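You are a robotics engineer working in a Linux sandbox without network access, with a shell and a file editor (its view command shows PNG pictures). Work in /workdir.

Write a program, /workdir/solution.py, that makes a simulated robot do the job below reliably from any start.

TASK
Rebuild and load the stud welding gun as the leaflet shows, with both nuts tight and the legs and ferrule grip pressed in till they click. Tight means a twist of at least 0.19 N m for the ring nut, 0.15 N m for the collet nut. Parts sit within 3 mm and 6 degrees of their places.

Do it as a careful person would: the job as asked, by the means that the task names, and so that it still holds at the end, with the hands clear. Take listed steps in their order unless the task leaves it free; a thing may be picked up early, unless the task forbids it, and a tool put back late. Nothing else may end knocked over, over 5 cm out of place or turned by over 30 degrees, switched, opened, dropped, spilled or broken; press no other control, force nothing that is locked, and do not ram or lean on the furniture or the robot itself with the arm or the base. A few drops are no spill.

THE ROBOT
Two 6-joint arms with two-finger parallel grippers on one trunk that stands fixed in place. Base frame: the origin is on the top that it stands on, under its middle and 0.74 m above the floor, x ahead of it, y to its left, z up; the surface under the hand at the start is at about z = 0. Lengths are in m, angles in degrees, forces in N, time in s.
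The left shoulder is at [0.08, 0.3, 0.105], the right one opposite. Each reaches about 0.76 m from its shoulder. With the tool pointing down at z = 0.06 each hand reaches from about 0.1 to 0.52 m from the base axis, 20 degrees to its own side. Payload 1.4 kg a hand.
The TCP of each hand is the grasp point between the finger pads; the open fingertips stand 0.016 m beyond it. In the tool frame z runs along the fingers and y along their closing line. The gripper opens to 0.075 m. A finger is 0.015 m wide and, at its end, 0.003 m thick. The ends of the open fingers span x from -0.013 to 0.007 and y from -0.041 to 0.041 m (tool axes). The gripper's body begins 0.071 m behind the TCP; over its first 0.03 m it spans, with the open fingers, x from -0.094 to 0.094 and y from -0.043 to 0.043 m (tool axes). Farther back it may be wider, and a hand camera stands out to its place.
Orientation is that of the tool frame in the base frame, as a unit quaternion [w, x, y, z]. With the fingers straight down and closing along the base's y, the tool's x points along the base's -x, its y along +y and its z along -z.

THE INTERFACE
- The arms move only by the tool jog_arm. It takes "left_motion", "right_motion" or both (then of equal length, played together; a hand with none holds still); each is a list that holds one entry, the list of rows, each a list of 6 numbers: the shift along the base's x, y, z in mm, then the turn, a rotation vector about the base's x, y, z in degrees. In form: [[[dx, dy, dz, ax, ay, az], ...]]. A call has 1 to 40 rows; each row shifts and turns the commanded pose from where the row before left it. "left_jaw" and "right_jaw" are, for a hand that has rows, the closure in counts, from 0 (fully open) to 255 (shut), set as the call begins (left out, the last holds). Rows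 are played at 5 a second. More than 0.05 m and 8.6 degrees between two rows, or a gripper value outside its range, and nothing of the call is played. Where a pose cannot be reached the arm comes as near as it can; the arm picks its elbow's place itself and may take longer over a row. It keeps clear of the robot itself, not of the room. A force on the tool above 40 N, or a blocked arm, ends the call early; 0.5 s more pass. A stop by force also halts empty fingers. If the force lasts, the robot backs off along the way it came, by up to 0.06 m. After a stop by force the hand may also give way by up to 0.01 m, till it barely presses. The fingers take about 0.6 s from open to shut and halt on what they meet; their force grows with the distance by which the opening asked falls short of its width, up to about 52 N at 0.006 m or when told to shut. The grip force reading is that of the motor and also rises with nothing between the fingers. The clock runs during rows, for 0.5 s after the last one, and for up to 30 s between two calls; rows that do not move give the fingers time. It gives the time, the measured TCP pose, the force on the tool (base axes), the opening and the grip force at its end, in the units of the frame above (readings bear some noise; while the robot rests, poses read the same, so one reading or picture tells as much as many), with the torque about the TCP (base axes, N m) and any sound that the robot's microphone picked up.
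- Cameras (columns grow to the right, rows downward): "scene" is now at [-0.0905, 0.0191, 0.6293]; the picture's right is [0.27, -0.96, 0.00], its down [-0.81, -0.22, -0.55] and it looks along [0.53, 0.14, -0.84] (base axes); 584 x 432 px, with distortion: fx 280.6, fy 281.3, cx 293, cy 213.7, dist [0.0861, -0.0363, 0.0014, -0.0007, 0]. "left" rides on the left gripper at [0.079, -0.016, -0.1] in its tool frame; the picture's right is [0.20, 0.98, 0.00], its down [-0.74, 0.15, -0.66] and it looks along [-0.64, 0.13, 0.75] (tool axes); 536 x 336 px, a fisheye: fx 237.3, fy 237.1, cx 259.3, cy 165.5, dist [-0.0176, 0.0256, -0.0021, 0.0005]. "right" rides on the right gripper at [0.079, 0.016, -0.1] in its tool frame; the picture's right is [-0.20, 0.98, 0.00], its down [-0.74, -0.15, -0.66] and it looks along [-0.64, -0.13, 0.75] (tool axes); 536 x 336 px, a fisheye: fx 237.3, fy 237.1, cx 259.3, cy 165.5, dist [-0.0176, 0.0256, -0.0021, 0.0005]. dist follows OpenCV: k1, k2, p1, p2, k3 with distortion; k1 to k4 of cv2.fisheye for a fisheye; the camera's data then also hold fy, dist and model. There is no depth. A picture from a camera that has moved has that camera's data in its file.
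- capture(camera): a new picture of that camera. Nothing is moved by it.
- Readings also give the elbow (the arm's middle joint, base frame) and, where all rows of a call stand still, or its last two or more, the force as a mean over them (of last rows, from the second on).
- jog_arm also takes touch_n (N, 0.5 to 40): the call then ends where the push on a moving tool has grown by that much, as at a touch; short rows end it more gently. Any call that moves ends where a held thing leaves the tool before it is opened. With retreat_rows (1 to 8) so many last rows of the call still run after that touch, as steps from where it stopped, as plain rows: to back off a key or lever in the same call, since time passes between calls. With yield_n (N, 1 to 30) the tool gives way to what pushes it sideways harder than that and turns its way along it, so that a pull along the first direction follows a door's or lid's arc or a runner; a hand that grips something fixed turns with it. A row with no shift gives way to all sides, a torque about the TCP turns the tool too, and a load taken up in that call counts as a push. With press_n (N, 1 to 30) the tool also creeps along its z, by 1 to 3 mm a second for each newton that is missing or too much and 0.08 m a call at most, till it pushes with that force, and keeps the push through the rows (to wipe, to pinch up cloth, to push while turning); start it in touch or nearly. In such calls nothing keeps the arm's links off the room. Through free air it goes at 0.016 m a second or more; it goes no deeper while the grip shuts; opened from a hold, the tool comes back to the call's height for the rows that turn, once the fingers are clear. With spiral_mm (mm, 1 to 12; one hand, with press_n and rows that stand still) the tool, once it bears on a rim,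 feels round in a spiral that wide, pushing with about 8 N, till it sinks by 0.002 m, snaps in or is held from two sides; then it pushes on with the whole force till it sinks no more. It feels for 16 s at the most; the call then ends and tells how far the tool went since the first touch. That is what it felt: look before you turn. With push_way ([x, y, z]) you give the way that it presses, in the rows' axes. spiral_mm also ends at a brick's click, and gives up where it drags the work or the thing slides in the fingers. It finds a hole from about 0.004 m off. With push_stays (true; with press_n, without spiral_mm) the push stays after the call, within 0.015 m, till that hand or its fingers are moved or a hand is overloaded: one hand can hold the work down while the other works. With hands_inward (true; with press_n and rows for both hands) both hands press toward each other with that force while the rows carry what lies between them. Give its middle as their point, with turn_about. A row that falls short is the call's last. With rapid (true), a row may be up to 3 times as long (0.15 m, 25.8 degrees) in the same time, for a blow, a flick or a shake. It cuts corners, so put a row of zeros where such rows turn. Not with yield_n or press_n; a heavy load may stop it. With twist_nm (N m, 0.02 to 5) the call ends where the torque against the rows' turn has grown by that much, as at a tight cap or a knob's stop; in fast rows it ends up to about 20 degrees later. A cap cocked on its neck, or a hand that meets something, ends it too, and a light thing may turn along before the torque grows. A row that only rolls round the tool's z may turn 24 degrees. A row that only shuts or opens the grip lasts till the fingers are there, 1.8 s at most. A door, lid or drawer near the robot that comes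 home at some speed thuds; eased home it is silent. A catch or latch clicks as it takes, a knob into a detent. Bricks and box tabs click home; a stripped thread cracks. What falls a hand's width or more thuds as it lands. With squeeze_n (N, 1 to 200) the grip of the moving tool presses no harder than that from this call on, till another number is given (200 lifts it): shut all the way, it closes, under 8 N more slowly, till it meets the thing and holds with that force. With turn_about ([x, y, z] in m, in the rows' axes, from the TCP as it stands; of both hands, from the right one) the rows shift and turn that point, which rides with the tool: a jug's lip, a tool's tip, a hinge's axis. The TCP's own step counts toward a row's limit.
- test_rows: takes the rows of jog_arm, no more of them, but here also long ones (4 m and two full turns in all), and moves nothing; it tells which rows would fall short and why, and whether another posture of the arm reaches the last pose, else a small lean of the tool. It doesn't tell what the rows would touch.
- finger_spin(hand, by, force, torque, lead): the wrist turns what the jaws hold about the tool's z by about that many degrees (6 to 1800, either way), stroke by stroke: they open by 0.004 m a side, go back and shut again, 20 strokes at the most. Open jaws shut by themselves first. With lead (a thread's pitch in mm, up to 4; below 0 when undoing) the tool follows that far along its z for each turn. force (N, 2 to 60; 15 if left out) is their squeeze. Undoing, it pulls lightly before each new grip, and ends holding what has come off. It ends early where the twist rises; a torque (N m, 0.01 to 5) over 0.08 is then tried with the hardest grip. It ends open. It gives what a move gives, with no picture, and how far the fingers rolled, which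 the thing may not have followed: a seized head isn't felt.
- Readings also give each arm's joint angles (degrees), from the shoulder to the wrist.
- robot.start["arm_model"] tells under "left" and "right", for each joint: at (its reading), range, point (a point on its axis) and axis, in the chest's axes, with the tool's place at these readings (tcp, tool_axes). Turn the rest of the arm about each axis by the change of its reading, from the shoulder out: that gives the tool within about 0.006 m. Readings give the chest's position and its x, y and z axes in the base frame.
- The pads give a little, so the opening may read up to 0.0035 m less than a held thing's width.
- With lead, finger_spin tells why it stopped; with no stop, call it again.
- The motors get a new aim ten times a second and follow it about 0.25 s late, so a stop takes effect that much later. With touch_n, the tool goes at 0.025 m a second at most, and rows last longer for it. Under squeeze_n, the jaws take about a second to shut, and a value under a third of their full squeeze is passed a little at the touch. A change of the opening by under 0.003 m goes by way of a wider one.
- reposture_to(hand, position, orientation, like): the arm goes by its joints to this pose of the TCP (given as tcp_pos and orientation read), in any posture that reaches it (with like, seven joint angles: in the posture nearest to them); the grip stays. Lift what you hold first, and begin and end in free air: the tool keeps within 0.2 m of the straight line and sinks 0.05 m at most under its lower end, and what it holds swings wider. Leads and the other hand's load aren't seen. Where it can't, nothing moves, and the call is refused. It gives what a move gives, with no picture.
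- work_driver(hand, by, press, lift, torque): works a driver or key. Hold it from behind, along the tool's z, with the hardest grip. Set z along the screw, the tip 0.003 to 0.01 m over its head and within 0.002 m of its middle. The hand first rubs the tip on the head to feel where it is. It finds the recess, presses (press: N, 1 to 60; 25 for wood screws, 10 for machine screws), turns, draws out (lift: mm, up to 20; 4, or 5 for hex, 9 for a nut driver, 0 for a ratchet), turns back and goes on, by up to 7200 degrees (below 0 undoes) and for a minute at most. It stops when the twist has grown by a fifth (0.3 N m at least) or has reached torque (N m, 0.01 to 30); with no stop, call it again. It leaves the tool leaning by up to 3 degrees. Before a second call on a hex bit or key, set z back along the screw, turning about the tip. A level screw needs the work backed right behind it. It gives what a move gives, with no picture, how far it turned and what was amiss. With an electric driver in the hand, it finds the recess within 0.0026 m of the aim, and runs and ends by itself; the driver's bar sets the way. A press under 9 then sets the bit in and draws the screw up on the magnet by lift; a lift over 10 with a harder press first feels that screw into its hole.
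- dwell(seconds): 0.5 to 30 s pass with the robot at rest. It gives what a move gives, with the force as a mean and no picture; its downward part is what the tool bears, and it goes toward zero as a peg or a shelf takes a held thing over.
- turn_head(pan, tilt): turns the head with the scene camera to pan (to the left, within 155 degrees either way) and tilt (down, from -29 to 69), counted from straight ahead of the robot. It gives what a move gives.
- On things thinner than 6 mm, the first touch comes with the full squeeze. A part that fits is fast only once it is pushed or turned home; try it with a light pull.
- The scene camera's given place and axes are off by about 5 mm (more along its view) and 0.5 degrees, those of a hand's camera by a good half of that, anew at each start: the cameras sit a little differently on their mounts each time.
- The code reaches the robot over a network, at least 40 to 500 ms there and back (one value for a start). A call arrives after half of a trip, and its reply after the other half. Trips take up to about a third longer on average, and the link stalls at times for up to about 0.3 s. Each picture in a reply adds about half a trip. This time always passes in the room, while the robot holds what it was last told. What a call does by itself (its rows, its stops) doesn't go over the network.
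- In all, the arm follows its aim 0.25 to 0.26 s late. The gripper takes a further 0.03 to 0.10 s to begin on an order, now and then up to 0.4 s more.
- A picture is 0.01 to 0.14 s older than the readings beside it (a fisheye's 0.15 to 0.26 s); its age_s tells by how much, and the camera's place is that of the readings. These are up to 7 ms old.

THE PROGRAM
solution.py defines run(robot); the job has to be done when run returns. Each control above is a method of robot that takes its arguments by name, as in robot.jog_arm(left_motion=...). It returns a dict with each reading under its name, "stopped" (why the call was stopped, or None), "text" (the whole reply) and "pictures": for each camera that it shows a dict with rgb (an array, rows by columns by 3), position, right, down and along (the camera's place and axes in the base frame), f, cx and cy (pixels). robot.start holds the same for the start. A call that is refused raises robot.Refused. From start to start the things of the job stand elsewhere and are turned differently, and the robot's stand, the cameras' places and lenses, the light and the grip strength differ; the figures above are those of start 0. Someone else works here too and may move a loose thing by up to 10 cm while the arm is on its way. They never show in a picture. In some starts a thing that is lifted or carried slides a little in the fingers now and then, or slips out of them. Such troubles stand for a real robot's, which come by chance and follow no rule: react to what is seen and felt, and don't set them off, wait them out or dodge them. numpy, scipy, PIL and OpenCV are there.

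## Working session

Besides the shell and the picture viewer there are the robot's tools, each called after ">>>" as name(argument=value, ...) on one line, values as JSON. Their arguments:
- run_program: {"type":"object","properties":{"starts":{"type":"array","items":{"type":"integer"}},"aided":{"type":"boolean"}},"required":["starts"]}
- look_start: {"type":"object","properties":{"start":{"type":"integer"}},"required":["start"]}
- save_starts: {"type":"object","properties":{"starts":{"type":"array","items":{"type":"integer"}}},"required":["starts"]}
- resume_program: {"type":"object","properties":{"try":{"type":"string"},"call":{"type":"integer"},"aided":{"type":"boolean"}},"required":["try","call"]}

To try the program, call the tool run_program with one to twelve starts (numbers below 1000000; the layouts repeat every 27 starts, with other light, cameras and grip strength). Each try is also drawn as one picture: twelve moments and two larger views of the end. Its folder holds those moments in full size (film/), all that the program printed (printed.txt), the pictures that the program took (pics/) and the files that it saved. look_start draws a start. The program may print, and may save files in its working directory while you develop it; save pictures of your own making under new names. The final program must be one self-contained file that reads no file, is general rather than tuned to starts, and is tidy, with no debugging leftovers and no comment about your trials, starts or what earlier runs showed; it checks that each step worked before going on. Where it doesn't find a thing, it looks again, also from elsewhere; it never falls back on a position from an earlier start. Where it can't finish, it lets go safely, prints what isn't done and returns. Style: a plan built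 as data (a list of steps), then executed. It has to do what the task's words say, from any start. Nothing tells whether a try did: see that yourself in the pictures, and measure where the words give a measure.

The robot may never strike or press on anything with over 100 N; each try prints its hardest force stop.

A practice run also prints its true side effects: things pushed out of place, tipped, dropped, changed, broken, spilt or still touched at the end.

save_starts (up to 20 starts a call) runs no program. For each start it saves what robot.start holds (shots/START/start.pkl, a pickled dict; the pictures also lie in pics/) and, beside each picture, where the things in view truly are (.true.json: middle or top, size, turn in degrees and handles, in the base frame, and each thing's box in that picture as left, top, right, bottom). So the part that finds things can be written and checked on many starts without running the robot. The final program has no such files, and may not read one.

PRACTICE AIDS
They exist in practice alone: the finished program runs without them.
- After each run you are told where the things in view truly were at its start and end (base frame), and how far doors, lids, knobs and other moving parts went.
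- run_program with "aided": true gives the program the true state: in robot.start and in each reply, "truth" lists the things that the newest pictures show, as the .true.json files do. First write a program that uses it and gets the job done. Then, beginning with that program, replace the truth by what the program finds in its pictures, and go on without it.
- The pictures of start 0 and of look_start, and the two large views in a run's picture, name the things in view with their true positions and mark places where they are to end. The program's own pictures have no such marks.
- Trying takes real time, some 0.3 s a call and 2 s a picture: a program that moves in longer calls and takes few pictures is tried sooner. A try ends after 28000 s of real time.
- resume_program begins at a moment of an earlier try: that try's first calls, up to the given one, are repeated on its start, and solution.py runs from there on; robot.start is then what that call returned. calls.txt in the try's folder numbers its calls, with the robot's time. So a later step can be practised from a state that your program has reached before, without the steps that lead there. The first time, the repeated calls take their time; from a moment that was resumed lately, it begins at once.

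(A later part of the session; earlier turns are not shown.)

```bash
cd /workdir; cat build.py; awk 'length>120 {print FILENAME": "FNR": "length}' src/*.py; cat tmp/ed.py; cat src/head.txt; cat src/geo.py
```

```text
import re,sys
ORDER='geo kinematics belief things arm sight space world grasps travel fixtures search handling fitting screwing plan'.split()
out=open('/workdir/src/head.txt').read()
for m in ORDER:
    s=open(f'/workdir/src/{m}.py').read()
    s=re.sub(r'^from \w+ import \*\n+','',s)
    out+=s.rstrip()+'\n\n\n'
open(sys.argv[1] if len(sys.argv)>1 else '/workdir/solution.py','w').write(out.rstrip()+'\n')
src/fitting.py: 28: 121
src/fixtures.py: 45: 123
src/fixtures.py: 81: 134
src/fixtures.py: 118: 127
src/geo.py: 265: 122
src/kinematics.py: 53: 122
src/plan.py: 18: 128
src/search.py: 95: 121
src/search.py: 107: 125
src/sight.py: 48: 124
src/sight.py: 112: 121
src/space.py: 25: 121
src/space.py: 58: 126
src/space.py: 62: 125
src/space.py: 108: 123
src/travel.py: 81: 121
def sub(f,a,b):
    f='/workdir/src/'+f+'.py';s=open(f).read();assert s.count(a)==1,(f,a,s.count(a));open(f,'w').write(s.replace(a,b))
def cut(f,a,b,new):
    f='/workdir/src/'+f+'.py';s=open(f).read();assert s.count(a)==1,(f,a,s.count(a));i=s.index(a);j=len(s) if b is None else s.index(b,i+1);open(f,'w').write(s[:i]+new+s[j:])
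"""Rebuilds and loads the stud welding gun in the order of its leaflet.

The job is the list PLAN at the end of this file. All things are found by their colours and measured by
their edges; one filter keeps the true places of the hands, cameras and parts.
"""
import re
from contextlib import contextmanager, suppress
from dataclasses import dataclass

import cv2
import numpy as np
from scipy.spatial import ConvexHull
from scipy.spatial.transform import Rotation

# ---------------------------------------------------------------- poses (mm, degrees)

RAD = np.pi / 180
UP = np.array([0.0, 0.0, 1.0])


def norm(v):
    return float(np.linalg.norm(v))


def unit(v):
    v = np.asarray(v, float)
    return v / (np.linalg.norm(v, axis=-1, keepdims=True) + 1e-12)


def wrap(angle, period=360.0):
    return (angle + period / 2) % period - period / 2


def bearing(v):
    return float(np.arctan2(v[1], v[0]) / RAD)


def rot(vector):
    return cv2.Rodrigues(np.asarray(vector, float) * RAD)[0]


def rotvec(R):
    return Rotation.from_matrix(R[:3, :3]).as_rotvec() / RAD


def rot_x(a):
    return rot([a, 0, 0])


def rot_y(a):
    return rot([0, a, 0])


def rot_z(a):
    return rot([0, 0, a])


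def pose(p=(0, 0, 0), R=None):
    T = np.eye(4)
    T[:3, 3] = p
    if R is not None:
        T[:3, :3] = R
    return T


def inv(T):
    return pose(-T[:3, :3].T @ T[:3, 3], T[:3, :3].T)


def apply(T, points):
    return np.asarray(points, float) @ T[:3, :3].T + T[:3, 3]


def twist(d):
    """The pose for a shift d[:3] and a rotation vector d[3:]."""
    return pose(d[:3], rot(d[3:]))


def untwist(T):
    return np.concatenate([T[:3, 3], rotvec(T)])


def shifted(T, v):
    return pose(T[:3, 3] + v, T[:3, :3])


def turned(T, vector, about):
    R = rot(vector)
    return pose(about + R @ (T[:3, 3] - about), R @ T[:3, :3])


def lean(T):
    """The angle between a pose's z and the vertical."""
    return float(np.arccos(np.clip(T[2, 2], -1, 1)) / RAD)


# ---------------------------------------------------------------- shapes

SKIN = 0.35


class Lathe:
    """A solid of revolution about a vertical axis; the profile runs anticlockwise in (r, z)."""

    def __init__(self, profile, at=(0, 0), rims=None, sides=None):
        self.profile = np.array(profile, float)
        self.at = np.array([*at, 0.0])
        count = len(profile)
        self.rims = [i for i in (range(count) if rims is None else rims) if profile[i][0] > 0]
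        self.sides = list(range(count) if sides is None else sides)
        self.radius = self.profile[:, 0].max()
        self.low, self.high = self.profile[:, 1].min(), self.profile[:, 1].max()
        self.corners = self.at + [(x, y, z) for x in (-self.radius, self.radius)
                                  for y in (-self.radius, self.radius) for z in (self.low, self.high)]
        self.table = None

    def curves(self, eye):
        found = [("ring", self.at + [0, 0, z], r) for r, z in self.profile[self.rims]]
        d = eye - self.at
        far, way = np.hypot(d[0], d[1]) + 1e-6, np.arctan2(d[1], d[0])
        for i in self.sides:
            (r0, z0), (r1, z1) = self.profile[i], self.profile[(i + 1) % len(self.profile)]
            if z1 > z0 and r0 > 0:
                cos = np.clip((r0 + (d[2] - z0) * (r1 - r0) / (z1 - z0)) / far, -1, 1)
                for a in way + np.arccos(cos) * np.array([1, -1]):
                    e = np.array([np.cos(a), np.sin(a), 0])
                    found.append(("line" if abs(cos) < 1 else "none",
                                  self.at + r0 * e + z0 * UP, self.at + r1 * e + z1 * UP))
        return found

    def distance(self, points):
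        out = np.hypot(points[:, 0] - self.at[0], points[:, 1] - self.at[1]) - self.radius
        off = np.maximum(self.low - points[:, 2], points[:, 2] - self.high)
        return np.hypot(out.clip(0), off.clip(0)) + np.minimum(np.maximum(out, off), 0)

    def hides(self, points, eye):
        if self.table is None:
            outline = self.profile - [0, self.low]
            outline[outline[:, 0] <= 0, 0] = -2
            table = np.zeros((int((self.high - self.low) * 8) + 17, int(self.radius * 8) + 26), np.uint8)
            cv2.fillPoly(table, [np.round(outline * 8 + [16, 8]).astype(np.int32)], 1)
            self.table = cv2.distanceTransform(table, cv2.DIST_L2, 3) > SKIN * 8 + 0.5
        p, d = points - self.at, unit(eye - points)
        a = d[:, 0] ** 2 + d[:, 1] ** 2 + 1e-9
        b = (p[:, :2] * d[:, :2]).sum(1)
        root = np.sqrt(np.maximum(b * b - a * ((p[:, :2] ** 2).sum(1) - self.radius ** 2), 0))
        ends = (np.array([self.low, self.high]) - p[:, 2:]) / (d[:, 2:] + 1e-9)
        near = np.maximum(np.maximum((-b - root) / a, ends.min(1)), 0)
        far = np.minimum(np.minimum((-b + root) / a, ends.max(1)), np.linalg.norm(eye - points, axis=1))
        hidden = np.zeros(len(points), bool)
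        i = np.flatnonzero(far > near)
        t = near[i, None] + (far - near)[i, None] * np.linspace(0, 1, 28)
        q = p[i, None] + d[i, None] * t[..., None]
        row = np.round((q[..., 2] - self.low) * 8 + 8).astype(int)
        hidden[i] = self.table[row, np.round(np.hypot(q[..., 0], q[..., 1]) * 8 + 16).astype(int)].any(1)
        return hidden


class Hull:
    """A convex solid; edges are the corner pairs that show in pictures (by default all creases)."""

    def __init__(self, corners, edges=None):
        self.corners = np.array(corners, float)
        hull = ConvexHull(self.corners)
        normals = hull.equations[:, :3]
        creases = [(i, j) for i, near in enumerate(hull.neighbors) for j in near if normals[i] @ normals[j] < 0.95]
        shared = {tuple(sorted(set(hull.simplices[i]) & set(hull.simplices[j]))) for i, j in creases}
        self.edges = sorted(shared) if edges is None else edges
        self.planes = np.unique(hull.equations.round(5), axis=0)
        ways = np.unique(unit([*normals, *(normals[i] + normals[j] for i, j in creases)]).round(5), axis=0)
        self.bounds = ways.T, (self.corners @ ways.T).max(0)

    def curves(self, eye):
        return [("line", self.corners[i], self.corners[j]) for i, j in self.edges]

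    def distance(self, points):
        return (points @ self.bounds[0] - self.bounds[1]).max(1)

    def hides(self, points, eye):
        height = points @ self.planes[:, :3].T + self.planes[:, 3] + SKIN
        rise = (eye - points) @ self.planes[:, :3].T + 1e-9
        t = -height / rise
        return np.where(rise < 0, t, 0).max(1).clip(0) < np.where(rise > 0, t, 1).min(1).clip(None, 1)


class Mark:
    """Edges that lie on the surface of a solid."""

    def __init__(self, *curves):
        self.lines = [(kind, np.array(a, float), np.array(b, float)) for kind, a, b in curves]
        self.corners = np.zeros((0, 3))

    def curves(self, eye):
        return self.lines

    def distance(self, points):
        return np.full(len(points), np.inf)

    def hides(self, points, eye):
        return np.zeros(len(points), bool)


class Balls:
    """Balls (x, y, z, radius) that stand for something in the way."""

    def __init__(self, balls):
        self.balls = balls

    def hides(self, points, eye):
        rays, centres = unit(points - eye), self.balls[:, :3] - eye
        along = (rays @ centres.T).clip(0, np.linalg.norm(points - eye, axis=1)[:, None])
        return ((centres ** 2).sum(1) - 2 * along * (rays @ centres.T) + along ** 2 < self.balls[:, 3] ** 2).any(1)


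def box(x, y, z, edges=None):
    return Hull([(a, b, c) for a in x for b in y for c in z], edges)


def tube(inner, outer, low, high, at=(0, 0), **shown):
    return Lathe([(inner, low), (outer, low), (outer, high), (inner, high)], at, **shown)


def edge_points(shape, eye, spacing, counts=None):
    """Points on the edges of a shape (a list of solids) seen from eye, their tangents and curves."""
    curves = [c for solid in shape for c in solid.curves(eye)]
    if counts is None:
        counts = [0 if kind == "none" else
                  int(max(6, 2 * np.pi * b / spacing) if kind == "ring" else norm(b - a) / spacing)
                  for kind, a, b in curves]
    points, tangents = [], []
    for (kind, a, b), n in zip(curves, counts):
        t = (np.arange(n) + 0.5) / max(n, 1)
        if kind == "ring":
            c, s = np.cos(2 * np.pi * t), np.sin(2 * np.pi * t)
            points.append(a + b * np.stack([c, s, 0 * t], 1))
            tangents.append(np.stack([-s, c, 0 * t], 1))
        else:
            points.append(a + (b - a) * t[:, None])
            tangents.append(np.tile(unit(b - a), (n, 1)))
    return np.concatenate(points), np.concatenate(tangents), np.repeat(np.arange(len(counts)), counts)


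def hidden(points, bodies):
    """Which points (camera frame) lie behind one of the bodies, given as (shape, pose in camera)."""
    mask = np.zeros(len(points), bool)
    for shape, T in bodies:
        back = inv(T)
        local = apply(back, points)
        for solid in shape:
            left = np.flatnonzero(~mask)
            mask[left] = solid.hides(local[left], back[:3, 3])
    return mask


# ---------------------------------------------------------------- pictures

@dataclass(frozen=True)
class Tint:
    """A colour against the table's, in logarithms: the range of its brightness, its red and its blue over
    green, and how much these two scatter."""
    brightness: tuple
    hue: tuple
    scatter: tuple

    def likeness(self, tints):
        light, hue = tints[..., 0], tints[..., 1:]
        if norm(self.hue) > 0.3:
            hue = hue * np.minimum(1, 1.1 * norm(self.hue) / (np.hypot(hue[..., :1], hue[..., 1:]) + 1e-6))
        off = (hue - np.float32(self.hue)) / np.float32(self.scatter)
        return np.exp(-0.5 * (off[..., 0] ** 2 + off[..., 1] ** 2 + ((light - light.clip(*self.brightness)) / 0.08) ** 2))


BENCH = Tint((-1.2, 0.04), (0.005, -0.02), (0.02, 0.035))
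PRINT = "fine dark strokes"


class Picture:
    def __init__(self, data):
        u, _, v = np.linalg.svd(np.array([data["right"], data["down"], data["along"]], float).T)
        self.given = pose(np.array(data["position"]) * 1000, u @ v)
        self.rgb = np.ascontiguousarray(data["rgb"])
        self.f = np.array([data["f"], data.get("fy", data["f"])], float)
        self.c = np.array([data["cx"], data["cy"]], float)
        self.k = np.array([*data.get("dist", ()), 0, 0, 0, 0, 0], float)
        self.fisheye = data.get("model") == "fisheye"
        self.size = np.array(self.rgb.shape[1::-1])
        root = np.sqrt(self.rgb.astype(np.float32) + 12) * 20
        mix = np.array([[0.3, 0.5, 0.2], [1.1, -1.1, 0], [0.5, 0.5, -1.0]], np.float32)
        self.tones = cv2.GaussianBlur(root @ mix.T, (0, 0), 0.55)
        self.fields, self.tints = {}, None

    def calibrate(self, pixels, before=None):
        """Relates all colours to that of the lit table, which most of these pixels show; returns that colour."""
        logs = np.log(cv2.GaussianBlur(self.rgb.astype(np.float32), (0, 0), 0.5) + 8)
        tints = logs @ np.array([[1 / 3, 1, 0], [1 / 3, -1, -1], [1 / 3, 0, 1]], np.float32)
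        table = before
        if len(pixels):
            found = self.sample(pixels[:, None], tints)[:, 0]
            usual = np.median(found, 0) if before is None else before
            found = found[np.abs(found - usual)[:, 1:].max(1) < 0.04]
            if len(found) > 40 or before is None:
                table = np.median(found[found[:, 0] >= np.median(found[:, 0])], 0)
        self.tints = tints - table.astype(np.float32)
        sheen = cv2.medianBlur((self.tints[::3, ::3, 0] * 400).clip(0, 255).astype(np.uint8), 21)
        self.tints[..., 0] -= cv2.resize(sheen, self.rgb.shape[1::-1]) / np.float32(400)
        return table

    def evidence(self, tint, blur=0):
        """For each pixel how likely it shows this tint (from 0 to 1), smeared by blur pixels."""
        if (tint, blur) not in self.fields:
            if blur:
                found = cv2.GaussianBlur(self.evidence(tint), (0, 0), blur)
            elif tint is PRINT:
                light = np.ascontiguousarray(self.tints[..., 0])
                strokes = cv2.morphologyEx(light, cv2.MORPH_BLACKHAT, np.ones((7, 7))) * (1 - self.evidence(BENCH))
                found = np.minimum(cv2.GaussianBlur((strokes - 0.04).clip(0, 0.3), (0, 0), 3) * 25, 1)
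            else:
                like = tint.likeness(self.tints)
                found = like / (like + 0.06 + (0 if tint is BENCH else self.evidence(BENCH)))
            self.fields[tint, blur] = found
        return self.fields[tint, blur]

    def field(self, blur):
        """The direction of the edges at each pixel (as a doubled angle), smeared by blur pixels."""
        if blur not in self.fields:
            gx = cv2.Sobel(self.tones, cv2.CV_32F, 1, 0) / 8
            gy = cv2.Sobel(self.tones, cv2.CV_32F, 0, 1) / 8
            xx, xy, yy = (gx * gx).sum(2), (gx * gy).sum(2), (gy * gy).sum(2)
            power = xx + yy
            around = cv2.GaussianBlur(power, (0, 0), 1.5)
            field = np.dstack([xx - yy, 2 * xy]) / (0.3 * power + 1.4 * around + 12)[..., None]
            self.fields[blur] = cv2.GaussianBlur(field, (0, 0), blur) * np.hypot(1, blur) if blur else field
        return self.fields[blur]

    def project(self, points):
        X, k = np.asarray(points, float), self.k
        if self.fisheye:
            r = np.hypot(X[..., 0], X[..., 1]) + 1e-9
            t = np.arctan2(r, X[..., 2]).clip(0, 1.6)
            s = t * t
            m = X[..., :2] * (t * (1 + s * (k[0] + s * (k[1] + s * (k[2] + s * k[3])))) / r)[..., None]
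        else:
            x, y = (np.moveaxis(X[..., :2], -1, 0) / np.maximum(X[..., 2], 1e-3)).clip(-1.6, 1.6)
            s = x * x + y * y
            g = 1 + s * (k[0] + s * (k[1] + s * k[4]))
            m = np.stack([x * g + 2 * k[2] * x * y + k[3] * (s + 2 * x * x),
                          y * g + k[2] * (s + 2 * y * y) + 2 * k[3] * x * y], -1)
        return m * self.f + self.c

    def ray(self, pixels):
        aim = (np.asarray(pixels, float) - self.c) / self.f
        m = aim.copy()
        for _ in range(12):
            r = np.linalg.norm(m, axis=-1, keepdims=True) + 1e-9
            d = np.concatenate([m * np.sin(r) / r, np.cos(r)] if self.fisheye else [m, np.ones_like(r)], -1)
            m = m + aim - (self.project(d) - self.c) / self.f
        return unit(d)

    def shows(self, pixels, border=4):
        inside = ((pixels >= border) & (pixels <= self.size - 1 - border)).all(-1)
        if self.fisheye:
            inside &= np.linalg.norm(pixels - self.c, axis=-1) < 258 - border
        return inside

    def sample(self, pixels, image=None):
        image = self.tones if image is None else image
        grid = np.asarray(pixels, np.float32).reshape(len(pixels), -1, 2)
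        values = cv2.remap(image, grid, None, cv2.INTER_LINEAR, borderMode=cv2.BORDER_REPLICATE)
        return values.reshape(pixels.shape[:-1] + image.shape[2:])

    def edges_across(self, pixels, normals, reach):
        """Offsets along each normal and the strength of the edge peaks found there (0 where none)."""
        steps = np.arange(-reach - 1.5, reach + 1.6, 0.5)
        along = normals[:, ::-1] * [1, -1]
        line = pixels[:, None] + normals[:, None] * steps[:, None]
        tones = sum(self.sample(line + along[:, None] * s) for s in (-1.0, 0.0, 1.0)) / 3
        slope = np.linalg.norm(tones[:, 2:] - tones[:, :-2], axis=2)
        a, b, c = slope[:, :-2], slope[:, 1:-1], slope[:, 2:]
        offsets = steps[2:-2] + 0.25 * ((c - a) / np.maximum(2 * b - a - c, 1e-6)).clip(-1, 1)
        return offsets, np.where((b > a) & (b >= c), b, 0)


EDGE_BIAS = 0.3


class Outline:
    """The edge points of one shape that a picture shows, given its pose T in the camera.

    With the shape's tint, its silhouette also counts as a border of that tint."""

    def __init__(self, picture, shape, T, bodies=(), tint=None):
        self.picture, self.tint = picture, tint
        eye = inv(T)[:3, 3]
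        points, tangents, curve = edge_points(shape, eye, 2 * norm(eye) / picture.f[0])
        X, along = apply(T, points), tangents @ T[:3, :3].T
        facing = (np.abs((unit(X) * along).sum(1)) < 0.95) & ~hidden(X, [(shape, T)])
        keep = facing & (X[:, 2] > 10) & picture.shows(picture.project(X))
        keep[keep] = ~hidden(X[keep], bodies)
        self.share = keep.sum() / max(facing.sum(), 1)
        self.points, self.tangents, self.curve = points[keep], tangents[keep], curve[keep]
        self.outward = np.zeros(len(self))
        if tint is not None:
            aside = unit(np.cross(along, X))[keep] * max(1.0, norm(eye) / picture.f[0])
            ahead, behind = (hidden(3 * (X[keep] + sign * aside), [(shape, T)]) for sign in (1, -1))
            self.outward = behind * 1.0 - ahead

    def __len__(self):
        return len(self.points)

    def project(self, T):
        pixels = self.picture.project(apply(T, self.points))
        along = unit(self.picture.project(apply(T, self.points + 0.05 * self.tangents)) - pixels)
        return pixels, along[:, ::-1] * [1, -1]

    def jacobian(self, T, pixels, normals):
        """How far each point moves across its edge for a twist of the shape in its own frame."""
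        X = apply(T, self.points)
        g = np.stack([((self.picture.project(X + 0.01 * T[:3, i]) - pixels) * normals).sum(1) * 100
                      for i in range(3)], 1)
        return np.hstack([g, np.cross(self.points, g) * RAD])

    def match(self, pixels, normals, spread):
        """For each point the offset to its likeliest edge, and how much that is to be trusted."""
        offsets, strength = self.picture.edges_across(pixels, normals, float(np.ceil(2.5 * spread)))
        clear = strength ** 2 / (strength ** 2 + 6.0 ** 2)
        likely = clear * strength ** 0.3 * np.exp(-0.5 * (offsets / spread) ** 2)
        rows, best = np.arange(len(pixels)), likely.argmax(1)
        found = offsets[rows, best]
        trust = clear[rows, best] * np.exp(-0.5 * (found / spread) ** 2)
        return found, trust * likely[rows, best] / (likely.sum(1) + 1e-9)

    def equations(self, T, blur):
        """Six equations of unit noise for the twist that lays the outline on the edges, and the mean trust."""
        pixels, normals = self.project(T)
        offsets, trust = self.match(pixels, normals, blur)
        rows = np.column_stack([self.jacobian(T, pixels, normals), offsets])
        weight = trust / (0.75 * blur) ** 2
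        member = (self.curve == np.unique(self.curve)[:, None]) * weight
        shared = member @ rows
        normal = rows.T @ (rows * weight[:, None]) - shared.T @ (shared / (member.sum(1) + EDGE_BIAS ** -2)[:, None])
        power, axes = np.linalg.eigh(normal[:6, :6])
        root = np.sqrt(power.clip(1e-9))
        return (axes * root).T, axes.T @ normal[:6, 6] / root, float(trust.mean())

    def score(self, T, twists, blur, most=160):
        """How well the picture's edges agree with the outline after each of the twists."""
        pick = slice(None, None, max(1, len(self) // most))
        pixels, normals = (v[pick] for v in self.project(T))
        moved = pixels[:, None] + np.einsum("nij,kj->nki", self.flow(T)[pick], twists, optimize=True)
        field = self.picture.sample(moved, self.picture.field(blur))
        doubled = np.stack([normals[:, 0] ** 2 - normals[:, 1] ** 2, 2 * normals.prod(1)], 1)
        score = np.einsum("nki,ni->k", field, doubled.astype(np.float32), optimize=True) / len(pixels)
        return score + self.border(moved, normals, self.outward[pick], blur)

    def border(self, pixels, normals, outward, blur):
        """For pixels (n, k, 2), by how much the tint falls off across the silhouette."""
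        rim = outward != 0
        if not rim.any():
            return np.zeros(pixels.shape[1])
        step = (normals * outward[:, None])[rim, None] * (1.2 + 0.6 * blur)
        evidence = self.picture.evidence(self.tint, blur)
        inner, outer = (self.picture.sample(pixels[rim] + sign * step, evidence) for sign in (-1, 1))
        return (inner - outer).mean(0)

    def contrast(self, T):
        pixels, normals = self.project(T)
        return float(self.border(pixels[:, None], normals, self.outward, 0)[0])

    def flow(self, T):
        """How each point moves in the picture for a twist of the shape."""
        X = apply(T, self.points)
        g = np.stack([self.picture.project(X + 0.01 * T[:3, i]) - self.picture.project(X)
                      for i in range(3)], 2) * 100
        return np.concatenate([g, np.cross(self.points[:, None], g) * RAD], 2)

    def search(self, T, covariance):
        """The twist within the covariance that best lays the outline on the picture."""
        flow = self.flow(T)
        values, vectors = np.linalg.eigh(covariance)
        root = vectors * np.sqrt(values.clip(0))
        power, axes = np.linalg.eigh(root.T @ np.einsum("nij,nik->jk", flow, flow) @ root / len(self))
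        sigma = np.sqrt(power.clip(1e-12))
        basis, sigma = (root @ axes)[:, sigma > 0.5], sigma[sigma > 0.5]
        rng = np.random.default_rng(0)
        count = int(min(12000, 40 * np.prod(1 + sigma * 1.2)))
        z = rng.normal(size=(count, len(sigma))) * 1.25
        z[0] = 0
        cost = min(0.02, 1.0 / len(self))
        for blur, keep, step in ((2.0, 60, 1.6), (1.2, 40, 1.0), (1.2, 20, 0.7), (0, 8, 0.4), (0, 1, 0)):
            z = z[np.argsort(cost * (z * z).sum(1) - self.score(T, z @ basis.T, blur))[:keep]]
            if step:
                z = np.concatenate([z, (z[:, None] + rng.normal(size=(keep, 30, len(sigma)))
                                        * np.minimum(step / sigma, 0.7)).reshape(keep * 30, len(sigma))])
        return basis @ z[0]
```

```bash
cd /workdir; cat src/kinematics.py src/belief.py src/things.py
```

```text
from geo import *

# ---------------------------------------------------------------- the arms' geometry

SIDES = ("left", "right")
SHOULDER = {"left": np.array([60.0, 300, 105]), "right": np.array([60.0, -300, 105])}
LIMITS = {"left": np.array([[-173.0, -88, -88, -178, -88, -118], [148, 118, 85, -2, 88, 118]]),
          "right": np.array([[-148.0, -88, -88, -178, -88, -118], [173, 118, 85, -2, 88, 118]])}
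LINKS = ((0, 0, 0), (20, 0, 0), (0, 0, 264), (245, 0, 60), (0, 0, -74), (0, 0, 0))
AXES = (2, 1, 1, 1, 0, 2)
LINK_WEIGHTS = (0, 12.8, 10.8, 4.4, 3.9, 8.8)
LINK_CENTRES = ((0, 0, 0, 1), (0, 0, 132, 1), (120, 0, 55, 1), (20, 0, -50, 1), (0, 0, 0, 1), (0, 0, -70, 1))
COMPLIANCE = (0, 0.05, 0.1, 0.25, 0.6, 0)
DOWN = np.diag([-1.0, 1, -1])
TOOL = pose((-44, 0, -166.3), DOWN)


def pointing(yaw, pitch):
    """The tool's orientation with its fingers tipped from straight down by pitch toward yaw."""
    return rot_z(yaw) @ rot_y(-pitch) @ DOWN


def link_poses(side, q):
    """The poses of the six links and of the tool, for joint angles of shape (..., 6)."""
    q = np.asarray(q, float) * RAD
    T, poses = pose(SHOULDER[side]), []
    for j, (link, axis) in enumerate(zip(LINKS, AXES)):
        a, b = (axis + 1) % 3, (axis + 2) % 3
        joint = np.tile(pose(link), q.shape[:-1] + (1, 1))
        joint[..., a, a] = joint[..., b, b] = np.cos(q[..., j])
        joint[..., b, a], joint[..., a, b] = np.sin(q[..., j]), -np.sin(q[..., j])
        T = T @ joint
        poses.append(T)
    return np.stack(poses + [T @ TOOL], -3)


def forward(side, q):
    return link_poses(side, q)[..., 6, :, :]


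def joint_rates(side, q, point=None):
    """Shift of a point (by default the TCP) and turn of the tool per degree of each joint."""
    poses = link_poses(side, q)
    axes = poses[np.arange(6), :3, AXES]
    point = poses[6, :3, 3] if point is None else point
    return np.hstack([np.cross(axes, point - poses[:6, :3, 3]) * RAD, axes]).T


def sag(side, q):
    """How far the weight of the arm bends each joint beyond its reading."""
    poses = link_poses(side, q)[..., :6, :3, :]
    centres = np.einsum("...lij,lj->...li", poses, LINK_CENTRES)
    levers = np.einsum("jl,...jli->...ji", np.triu([LINK_WEIGHTS] * 6), centres[..., None, :, :] - poses[..., None, :, 3])
    axes = np.stack([poses[..., j, :, axis] for j, axis in enumerate(AXES)], -2)
    return (np.cross(UP, levers) * axes).sum(-1) / 1000 * COMPLIANCE


def inverse(side, T):
    """Joint angles for tool poses of shape (..., 4, 4); NaN where the arm is too short."""
    wrist = T @ inv(TOOL)
    x, y, z = np.moveaxis(wrist[..., :3, 3] - SHOULDER[side], -1, 0)
    turn = np.arctan2(y, x)
    cos, sin = np.cos(turn)[..., None], np.sin(turn)[..., None]
    ahead = cos * wrist[..., 0, :3] + sin * wrist[..., 1, :3]
    across = cos * wrist[..., 1, :3] - sin * wrist[..., 0, :3]
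    slope = np.arctan2(ahead[..., 2], wrist[..., 2, 2])
    r = np.hypot(x, y) - LINKS[1][0] - LINKS[4][2] * np.sin(slope)
    z = z - LINKS[4][2] * np.cos(slope)
    upper, fore, far = LINKS[2][2], norm(LINKS[3]), np.hypot(r, z)
    bend = (upper ** 2 + far ** 2 - fore ** 2) / (2 * upper * far)
    lift = np.arctan2(r, z) - np.arccos(np.where(np.abs(bend) <= 1, bend, np.nan))
    elbow = np.arctan2(r - upper * np.sin(lift), z - upper * np.cos(lift)) - np.arctan2(LINKS[3][0], LINKS[3][2])
    return np.stack([turn, lift, elbow - lift, slope - elbow, -np.arcsin(across[..., 2].clip(-1, 1)),
                     np.arctan2(across[..., 0], across[..., 1])], -1) / RAD


def joint_room(side, q):
    """How far the joint nearest to its end is from it."""
    return np.nan_to_num(np.minimum(q - LIMITS[side][0], LIMITS[side][1] - q).min(-1), nan=-99)


def between(a, b, step):
    """Evenly spaced values after a up to b, no component moving by more than step."""
    count = max(1, int(np.ceil(np.abs((np.asarray(b, float) - a) / step).max() - 1e-6)))
    return [a + (np.asarray(b, float) - a) * (i + 1) / count for i in range(count)]


def straight(A, B, mm, degrees):
    """Poses after A up to B along a straight line."""
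    shift, turn = B[:3, 3] - A[:3, 3], rotvec(B[:3, :3] @ A[:3, :3].T)
    return [pose(A[:3, 3] + t * shift, rot(t * turn) @ A[:3, :3])
            for t in between(0.0, 1.0, 1 / max(norm(shift) / mm, norm(turn) / degrees, 1))]
from kinematics import *

# ---------------------------------------------------------------- what is where: one Kalman filter


def adjoint(T):
    """Turns a twist in the frame T into the same twist in T's parent."""
    R, p = T[:3, :3], T[:3, 3]
    return np.block([[R, np.cross(p, R.T).T * RAD], [np.zeros((3, 3)), R]])


def spread(sigma, about=None):
    """The covariance of a twist with these deviations along the axes of the frame about."""
    covariance = np.diag(np.square(sigma, dtype=float))
    return covariance if about is None else adjoint(about) @ covariance @ adjoint(about).T


class Belief:
    """The joint uncertainty of all frames: hands, cameras, fixtures and parts."""

    def __init__(self):
        self.frames = []
        self.covariance = np.zeros((0, 0))

    def add(self, sigma):
        start = len(self.covariance)
        self.covariance = np.pad(self.covariance, (0, len(sigma)))
        self.covariance[start:, start:] = spread(sigma)
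        return slice(start, start + len(sigma))

    def relative(self, a, b):
        """The pose of frame b in frame a (None is the table), and its derivative by the state."""
        if a is None:
            return b.pose, b.jacobian()
        T = inv(a.pose) @ b.pose
        return T, b.jacobian() - adjoint(inv(T)) @ a.jacobian()

    def doubt(self, a, b):
        J = self.relative(a, b)[1]
        return J @ self.covariance @ J.T

    def fuse(self, a, b, weights, values):
        """Takes in that weights @ (the error twist of b in a) was measured as values, at unit noise."""
        H = weights @ self.relative(a, b)[1]
        cross = self.covariance @ H.T
        gain = cross @ np.linalg.inv(H @ cross + np.eye(len(H)))
        self.covariance = self.covariance - gain @ cross.T
        self.covariance = (self.covariance + self.covariance.T) / 2
        for frame in self.frames:
            frame.correct(gain @ values)

    def rewrite(self, slot, rows, noise):
        """Replaces the errors in slot by rows @ (the state's error) plus noise."""
        F = np.eye(len(self.covariance))
        F[slot] = rows
        self.covariance = F @ self.covariance @ F.T
        self.covariance[slot, slot] += noise


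class Frame:
    """An uncertain pose that rides on a parent frame, or stands on the table."""

    def __init__(self, belief, T, sigma, parent=None):
        self.belief, self.local, self.parent = belief, T, parent
        self.slot = belief.add(sigma)
        belief.frames.append(self)

    @property
    def pose(self):
        return self.local if self.parent is None else self.parent.pose @ self.local

    @property
    def position(self):
        return self.pose[:3, 3]

    def own_rows(self):
        return np.eye(len(self.belief.covariance))[self.slot]

    def jacobian(self):
        if self.parent is None:
            return self.own_rows()
        return self.own_rows() + adjoint(inv(self.local)) @ self.parent.jacobian()

    def correct(self, error):
        self.local = self.local @ twist(error[self.slot])

    def put(self, T, sigma, parent=None):
        """Forgets all that was known and starts from T in the parent."""
        self.local, self.parent = T, parent
        self.belief.rewrite(self.slot, 0, spread(sigma))

    def ride(self, parent):
        """Stays where it is, but from now on moves with this parent."""
        self.local, rows = self.belief.relative(parent, self)
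        self.parent = parent
        self.belief.rewrite(self.slot, rows, 0)

    def reframe(self, T):
        """Takes in that it lies at T in its own former frame."""
        self.local = self.local @ T
        self.belief.rewrite(self.slot, adjoint(inv(T)) @ self.own_rows(), 0)

    def loosen(self, sigma, about=None):
        self.belief.covariance[self.slot, self.slot] += spread(sigma, about)

    def tie(self, other, T, sigma, about=None):
        """Takes in that this frame lies at T in the other, within sigma along the axes of about."""
        weights = np.diag(1 / np.array(sigma, float)) @ adjoint(np.eye(4) if about is None else inv(about))
        error = untwist(inv(self.belief.relative(other, self)[0]) @ T)
        self.belief.fuse(other, self, weights, weights @ error)


class Wrist(Frame):
    """Where a hand truly is: the read joints plus their offsets and sag, a shift, and a drifting rest."""

    DRIFT = np.array([0.8, 0.8, 0.8, 0.25, 0.25, 0.25])
    PLAY = 3.5 * DRIFT
    OFFSETS = np.array([1.0, 0.8, 0.8, 2.6, 2.2, 2.6, 11, 9, 4])

    def __init__(self, belief, side):
        super().__init__(belief, np.eye(4), self.DRIFT)
        self.side, self.joints, self.sag, self.offsets = side, None, None, np.zeros(9)
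        self.offset_slot = belief.add(self.OFFSETS)

    def forget(self, share):
        """Doubts what has been learnt of the offsets by a share of their first doubt."""
        self.belief.covariance[self.offset_slot, self.offset_slot] += spread(share * self.OFFSETS)

    def bent(self, q):
        return q + self.offsets[:6] + sag(self.side, q)

    def true(self, q):
        return pose(self.offsets[6:]) @ forward(self.side, self.bent(q)) @ self.local

    def joints_for(self, T):
        """What the joints have to read for the hand to be truly at T."""
        q = inverse(self.side, pose(-self.offsets[6:]) @ T @ inv(self.local)) - self.offsets[:6]
        return q - sag(self.side, q - sag(self.side, q))

    @property
    def pose(self):
        return pose(self.offsets[6:]) @ forward(self.side, self.joints + self.offsets[:6] + self.sag) @ self.local

    def jacobian(self):
        J, back = self.own_rows(), self.pose[:3, :3].T
        rates = np.hstack([joint_rates(self.side, self.joints + self.offsets[:6]), np.eye(6, 3)])
        J[:, self.offset_slot] = np.kron(np.eye(2), back) @ rates
        return J

    def correct(self, error):
        super().correct(error)
        self.offsets = self.offsets + error[self.offset_slot]

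    def move(self, joints):
        if self.joints is not None and norm(joints - self.joints) > 0.15:
            kept = np.exp(-0.01 - norm(joints - self.joints) / 120)
            self.local = twist(kept * untwist(self.local))
            self.belief.rewrite(self.slot, kept * self.own_rows(), spread(self.DRIFT) * (1 - kept ** 2))
        self.joints, self.sag = joints, sag(self.side, joints)
from belief import *

# ---------------------------------------------------------------- the things of the job

BLUE = Tint((-2.2, -0.2), (-0.33, 0.52), (0.14, 0.14))
ORANGE = Tint((-2.4, -0.1), (0.52, -0.5), (0.16, 0.2))
YELLOW = Tint((-1.8, 0.1), (0.13, -0.6), (0.08, 0.17))
RED = Tint((-1.6, -0.2), (0.9, 0.02), (0.2, 0.12))
BLACK = Tint((-2.6, -0.7), (-0.06, 0.15), (0.04, 0.07))
SILVER = Tint((-1.3, 0.5), (-0.06, 0.12), (0.035, 0.05))
CREAM = Tint((0.14, 0.5), (-0.03, 0.04), (0.03, 0.04))
PAPER = Tint((-0.5, 0.5), (-0.05, 0.1), (0.02, 0.025))
WOOD = Tint((-1.0, 0.15), (0.08, -0.1), (0.025, 0.035))

BLOCK_TOP, BOSS_TOP, LEG_SPAN = 113.7, 124.9, 46.0
BORE = [(11.1 * x, 11.1 * y, BOSS_TOP) for x, y in ((1, 1), (-1, 1), (-1, -1), (1, -1))]

GUN = [box((-29, 29), (-60, 60), (89, BLOCK_TOP)),
       tube(0, 18.5, BLOCK_TOP, BOSS_TOP),
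       Mark(*[("ring", (0, y, BLOCK_TOP), 5.2) for y in (-LEG_SPAN, LEG_SPAN)],
            *[("line", BORE[i], BORE[i - 1]) for i in range(4)]),
       box((-54.8, 54.8), (-75, 75), (0, 7.9)),
       tube(0, 39.3, 7.9, 28.1),
       tube(0, 30.75, 28.1, 89, rims=[1]),
       *[tube(0, 5.7, 7.9, 11.5, (x, y), rims=[2], sides=[]) for x in (-41, 41) for y in (-61, 61)],
       Hull([(x, y, z) for y in (-15, 15) for x, z in ((20, 46.5), (20, 75.8), (137, 26.6), (137, 57.2))],
            [(0, 2), (1, 3), (2, 3), (4, 6), (5, 7), (6, 7), (3, 7), (2, 6)]),
       box((30, 66), (-8, 8), (66, 84), []),
       Hull([(x, y, z) for y in (-13, 13) for x, z in ((137, 30), (137, 54), (180, 0), (231, 0), (231, 28))], [])]

RACK = [box((-18, 18), (-120, 70), (3.3, 18.6)),
        box((-18, 18), (-139, 89), (0, 3.3), [(1, 3), (5, 7), (1, 5), (3, 7)]),
        Mark(("ring", (0, 50, 18.6), 6))]

LEAFLET = [Hull([(x, y, z) for x in (-210.5, 210.5) for y, z in ((-95, 4), (55, 264.7), (-92, 0), (59, 262))],
                [(0, 4), (1, 5), (0, 1), (4, 5)]),
           box((-210.5, 210.5), (-92, 97), (0, 3), []),
           Hull([(x, y, z) for x in (-150, 150) for y, z in ((-90, 0), (97, 0), (58, 258))], [])]

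BACK_WALL = [box((0, 300), (-2000, 2000), (-800, 1500), [])]
MAST = [tube(0, 49, 0, 52), tube(0, 38, 52, 100),
        Hull([(x + dx, y, z) for x, z in ((0, 100), (-170, 480)) for dx in (-22, 22) for y in (-22, 22)])]
ARM_FOOT = [box((-38, 38), (-102, 102), (0, 5))]

SPRING = [tube(7.2, 8.6, 0.9, 20.9, rims=[1, 2, 3])]
PISTON = [box((-9.6, 9.6), (-9.6, 9.6), (0.4, 12.8)),
          Lathe([(0, 12.8), (8.85, 12.8), (8.85, 41), (8.85, 57.6), (6.55, 57.6), (6.55, 42), (0, 42)],
                rims=[1, 2, 3, 4])]
RING_NUT = [tube(9.65, 23.55, 0.5, 15.5, rims=[1, 2, 3])]
BELLOWS = [Lathe([(9.6, 0.9), (12.3, 0.9), (15.3, 2.4), (15.3, 18.1), (12.3, 20), (9.6, 20)], rims=[0, 2, 3, 5])]
COLLET = [tube(4.0, 5.7, 0.7, 37)]
COLLET_NUT = [tube(6.3, 13.2, 0.5, 15.6, rims=[1, 2, 3])]
STUD = [tube(0, 3.6, 0.8, 48)]
LEG = [Lathe([(0, 1), (4.9, 1), (4.9, 103.6), (2.95, 103.6), (2.95, 116), (0, 116)], rims=[1, 2, 4])]
FOOT_PLATE = [tube(12.2, 19.9, 0.7, 10.1),
              *[tube(3.5, 8.9, 0.7, 8.2, (x, 0)) for x in (-LEG_SPAN, LEG_SPAN)],
              *[box(x, (-7.5, 7.5), (0.7, 8), [(0, 4), (1, 5), (2, 6), (3, 7)]) for x in ((-41, -17), (17, 41))]]
GRIP = [Lathe([(5.6, 0.6), (11.75, 0.6), (11.75, 11), (15.2, 11), (15.2, 19.3), (9, 19.3), (9, 10.8), (5.6, 10.8)],
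              rims=[0, 1, 3, 4, 5, 7])]
FERRULE = [tube(4.4, 8.45, 0.6, 15.4)]


def finger_shape(sign, width, carrier):
    def corners(*points):
        return [(x, sign * (y + width / 2), z) for x, y, z in points]

    middle = (7.5, 0, -12.6), (7.5, 6.5, -12.6), (-16.5, 0, 1.9), (-16.5, 6.5, 1.9)
    heel = (-42.8, 0, -38.1), (-42.8, 12.5, -38.1)
    solids = [Hull(corners((7.5, 0, 15.6), (7.5, 1.5, 15.6), (-4.5, 0, 15.6), (-4.5, 1.5, 15.6), *middle),
                   [(1, 5), (2, 6), (0, 2)]),
              Hull(corners(*middle, (11.7, 0, -51.6), (11.7, 20.9, -57.9), *heel), [(1, 5), (2, 6)]),
              Hull(corners((11.7, 3, -57.9), (11.7, 20.9, -57.9), (11.7, 4, -64), (11.7, 20.9, -64), *heel,
                           (-60, 0, -64.6), (-60, 20.9, -64.6), (-20, 3, -64.6), (-20, 20.9, -64.6)),
                   [(1, 3)] if carrier else [(1, 3), (2, 3), (3, 9)])]
    if carrier:
        solids.append(Hull(corners(*[(x, y, z) for x in (-25, 11.7) for y in (-32, 20.9) for z in (-68.6, -65.3)]),
                           [(5, 7), (6, 7), (2, 6)]))
    return solids


def hand_shape(side, width):
    sign = 1 if side == "left" else -1
    return [*finger_shape(sign, width, True), *finger_shape(-sign, width, False),
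            box((-94, 8), (-43, 43), (-130, -69), [])]


# Balls (x, y, z, radius) that enclose each link, in the link's frame.
LINK_BALLS = ([(0, 0, -75, 42), (0, 0, -35, 42), (20, 0, 0, 52)],
              [(0, 0, 60, 42), (0, 0, 110, 38), (0, 0, 160, 40), (0, 0, 210, 48), (0, 0, 264, 60)],
              [(15, 0, 55, 56), (75, 0, 60, 46), (130, 0, 60, 38), (185, 0, 60, 38), (245, 0, 60, 50)],
              [(10, 0, -35, 44), (40, 0, -72, 42)],
              [(0, 0, 0, 38)],
              [(0, 0, -38, 35)])


def body_balls(side):
    """Balls that enclose the gripper's body and its camera, in the tool frame."""
    y = -16 if side == "left" else 16
    return np.array([*[(x, edge, -77, 14) for x in (-80, -56, -30, -5) for edge in (-30, 30)],
                     (-44, 0, -98, 37), (-79, 0, -86, 20), (-8, 0, -78, 17),
                     (0, y, -132, 15), (25, y, -125, 15), (52, y, -118, 14), (81, y, -106, 22)])


def finger_balls(width):
    """Balls that fill both fingers, and small ones along their outer edges, in the tool frame."""
    balls = [(x, 9, -61, 11) for x in (-85, -66)]
    for z, count in ((-57, 3), (-41, 4), (-27, 4), (-15, 4), (-5, 4), (3, 4), (9, 4), (14.2, 4)):
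        half = 0.75 + 0.125 * (15.6 - z)
        for x in np.linspace(-4.5 - 0.72 * (15.6 - z) + half, 7.5 - 0.1 * min(z + 12, 0) - half, count):
            balls.append((x, half, z, half * 1.1 + 0.3))
    for edge in ([(7.5, 6.5, -12.6), (11.7, 20.9, -57.9)], [(-16.5, 6.5, 1.9), (-42.8, 12.5, -38.1)]):
        balls += [(*point, 0.3) for point in np.linspace(*edge, 8)]
    balls = np.array(balls) + (0, width / 2, 0, 0)
    return np.vstack([balls, balls * (1, -1, 1, 1)])
```

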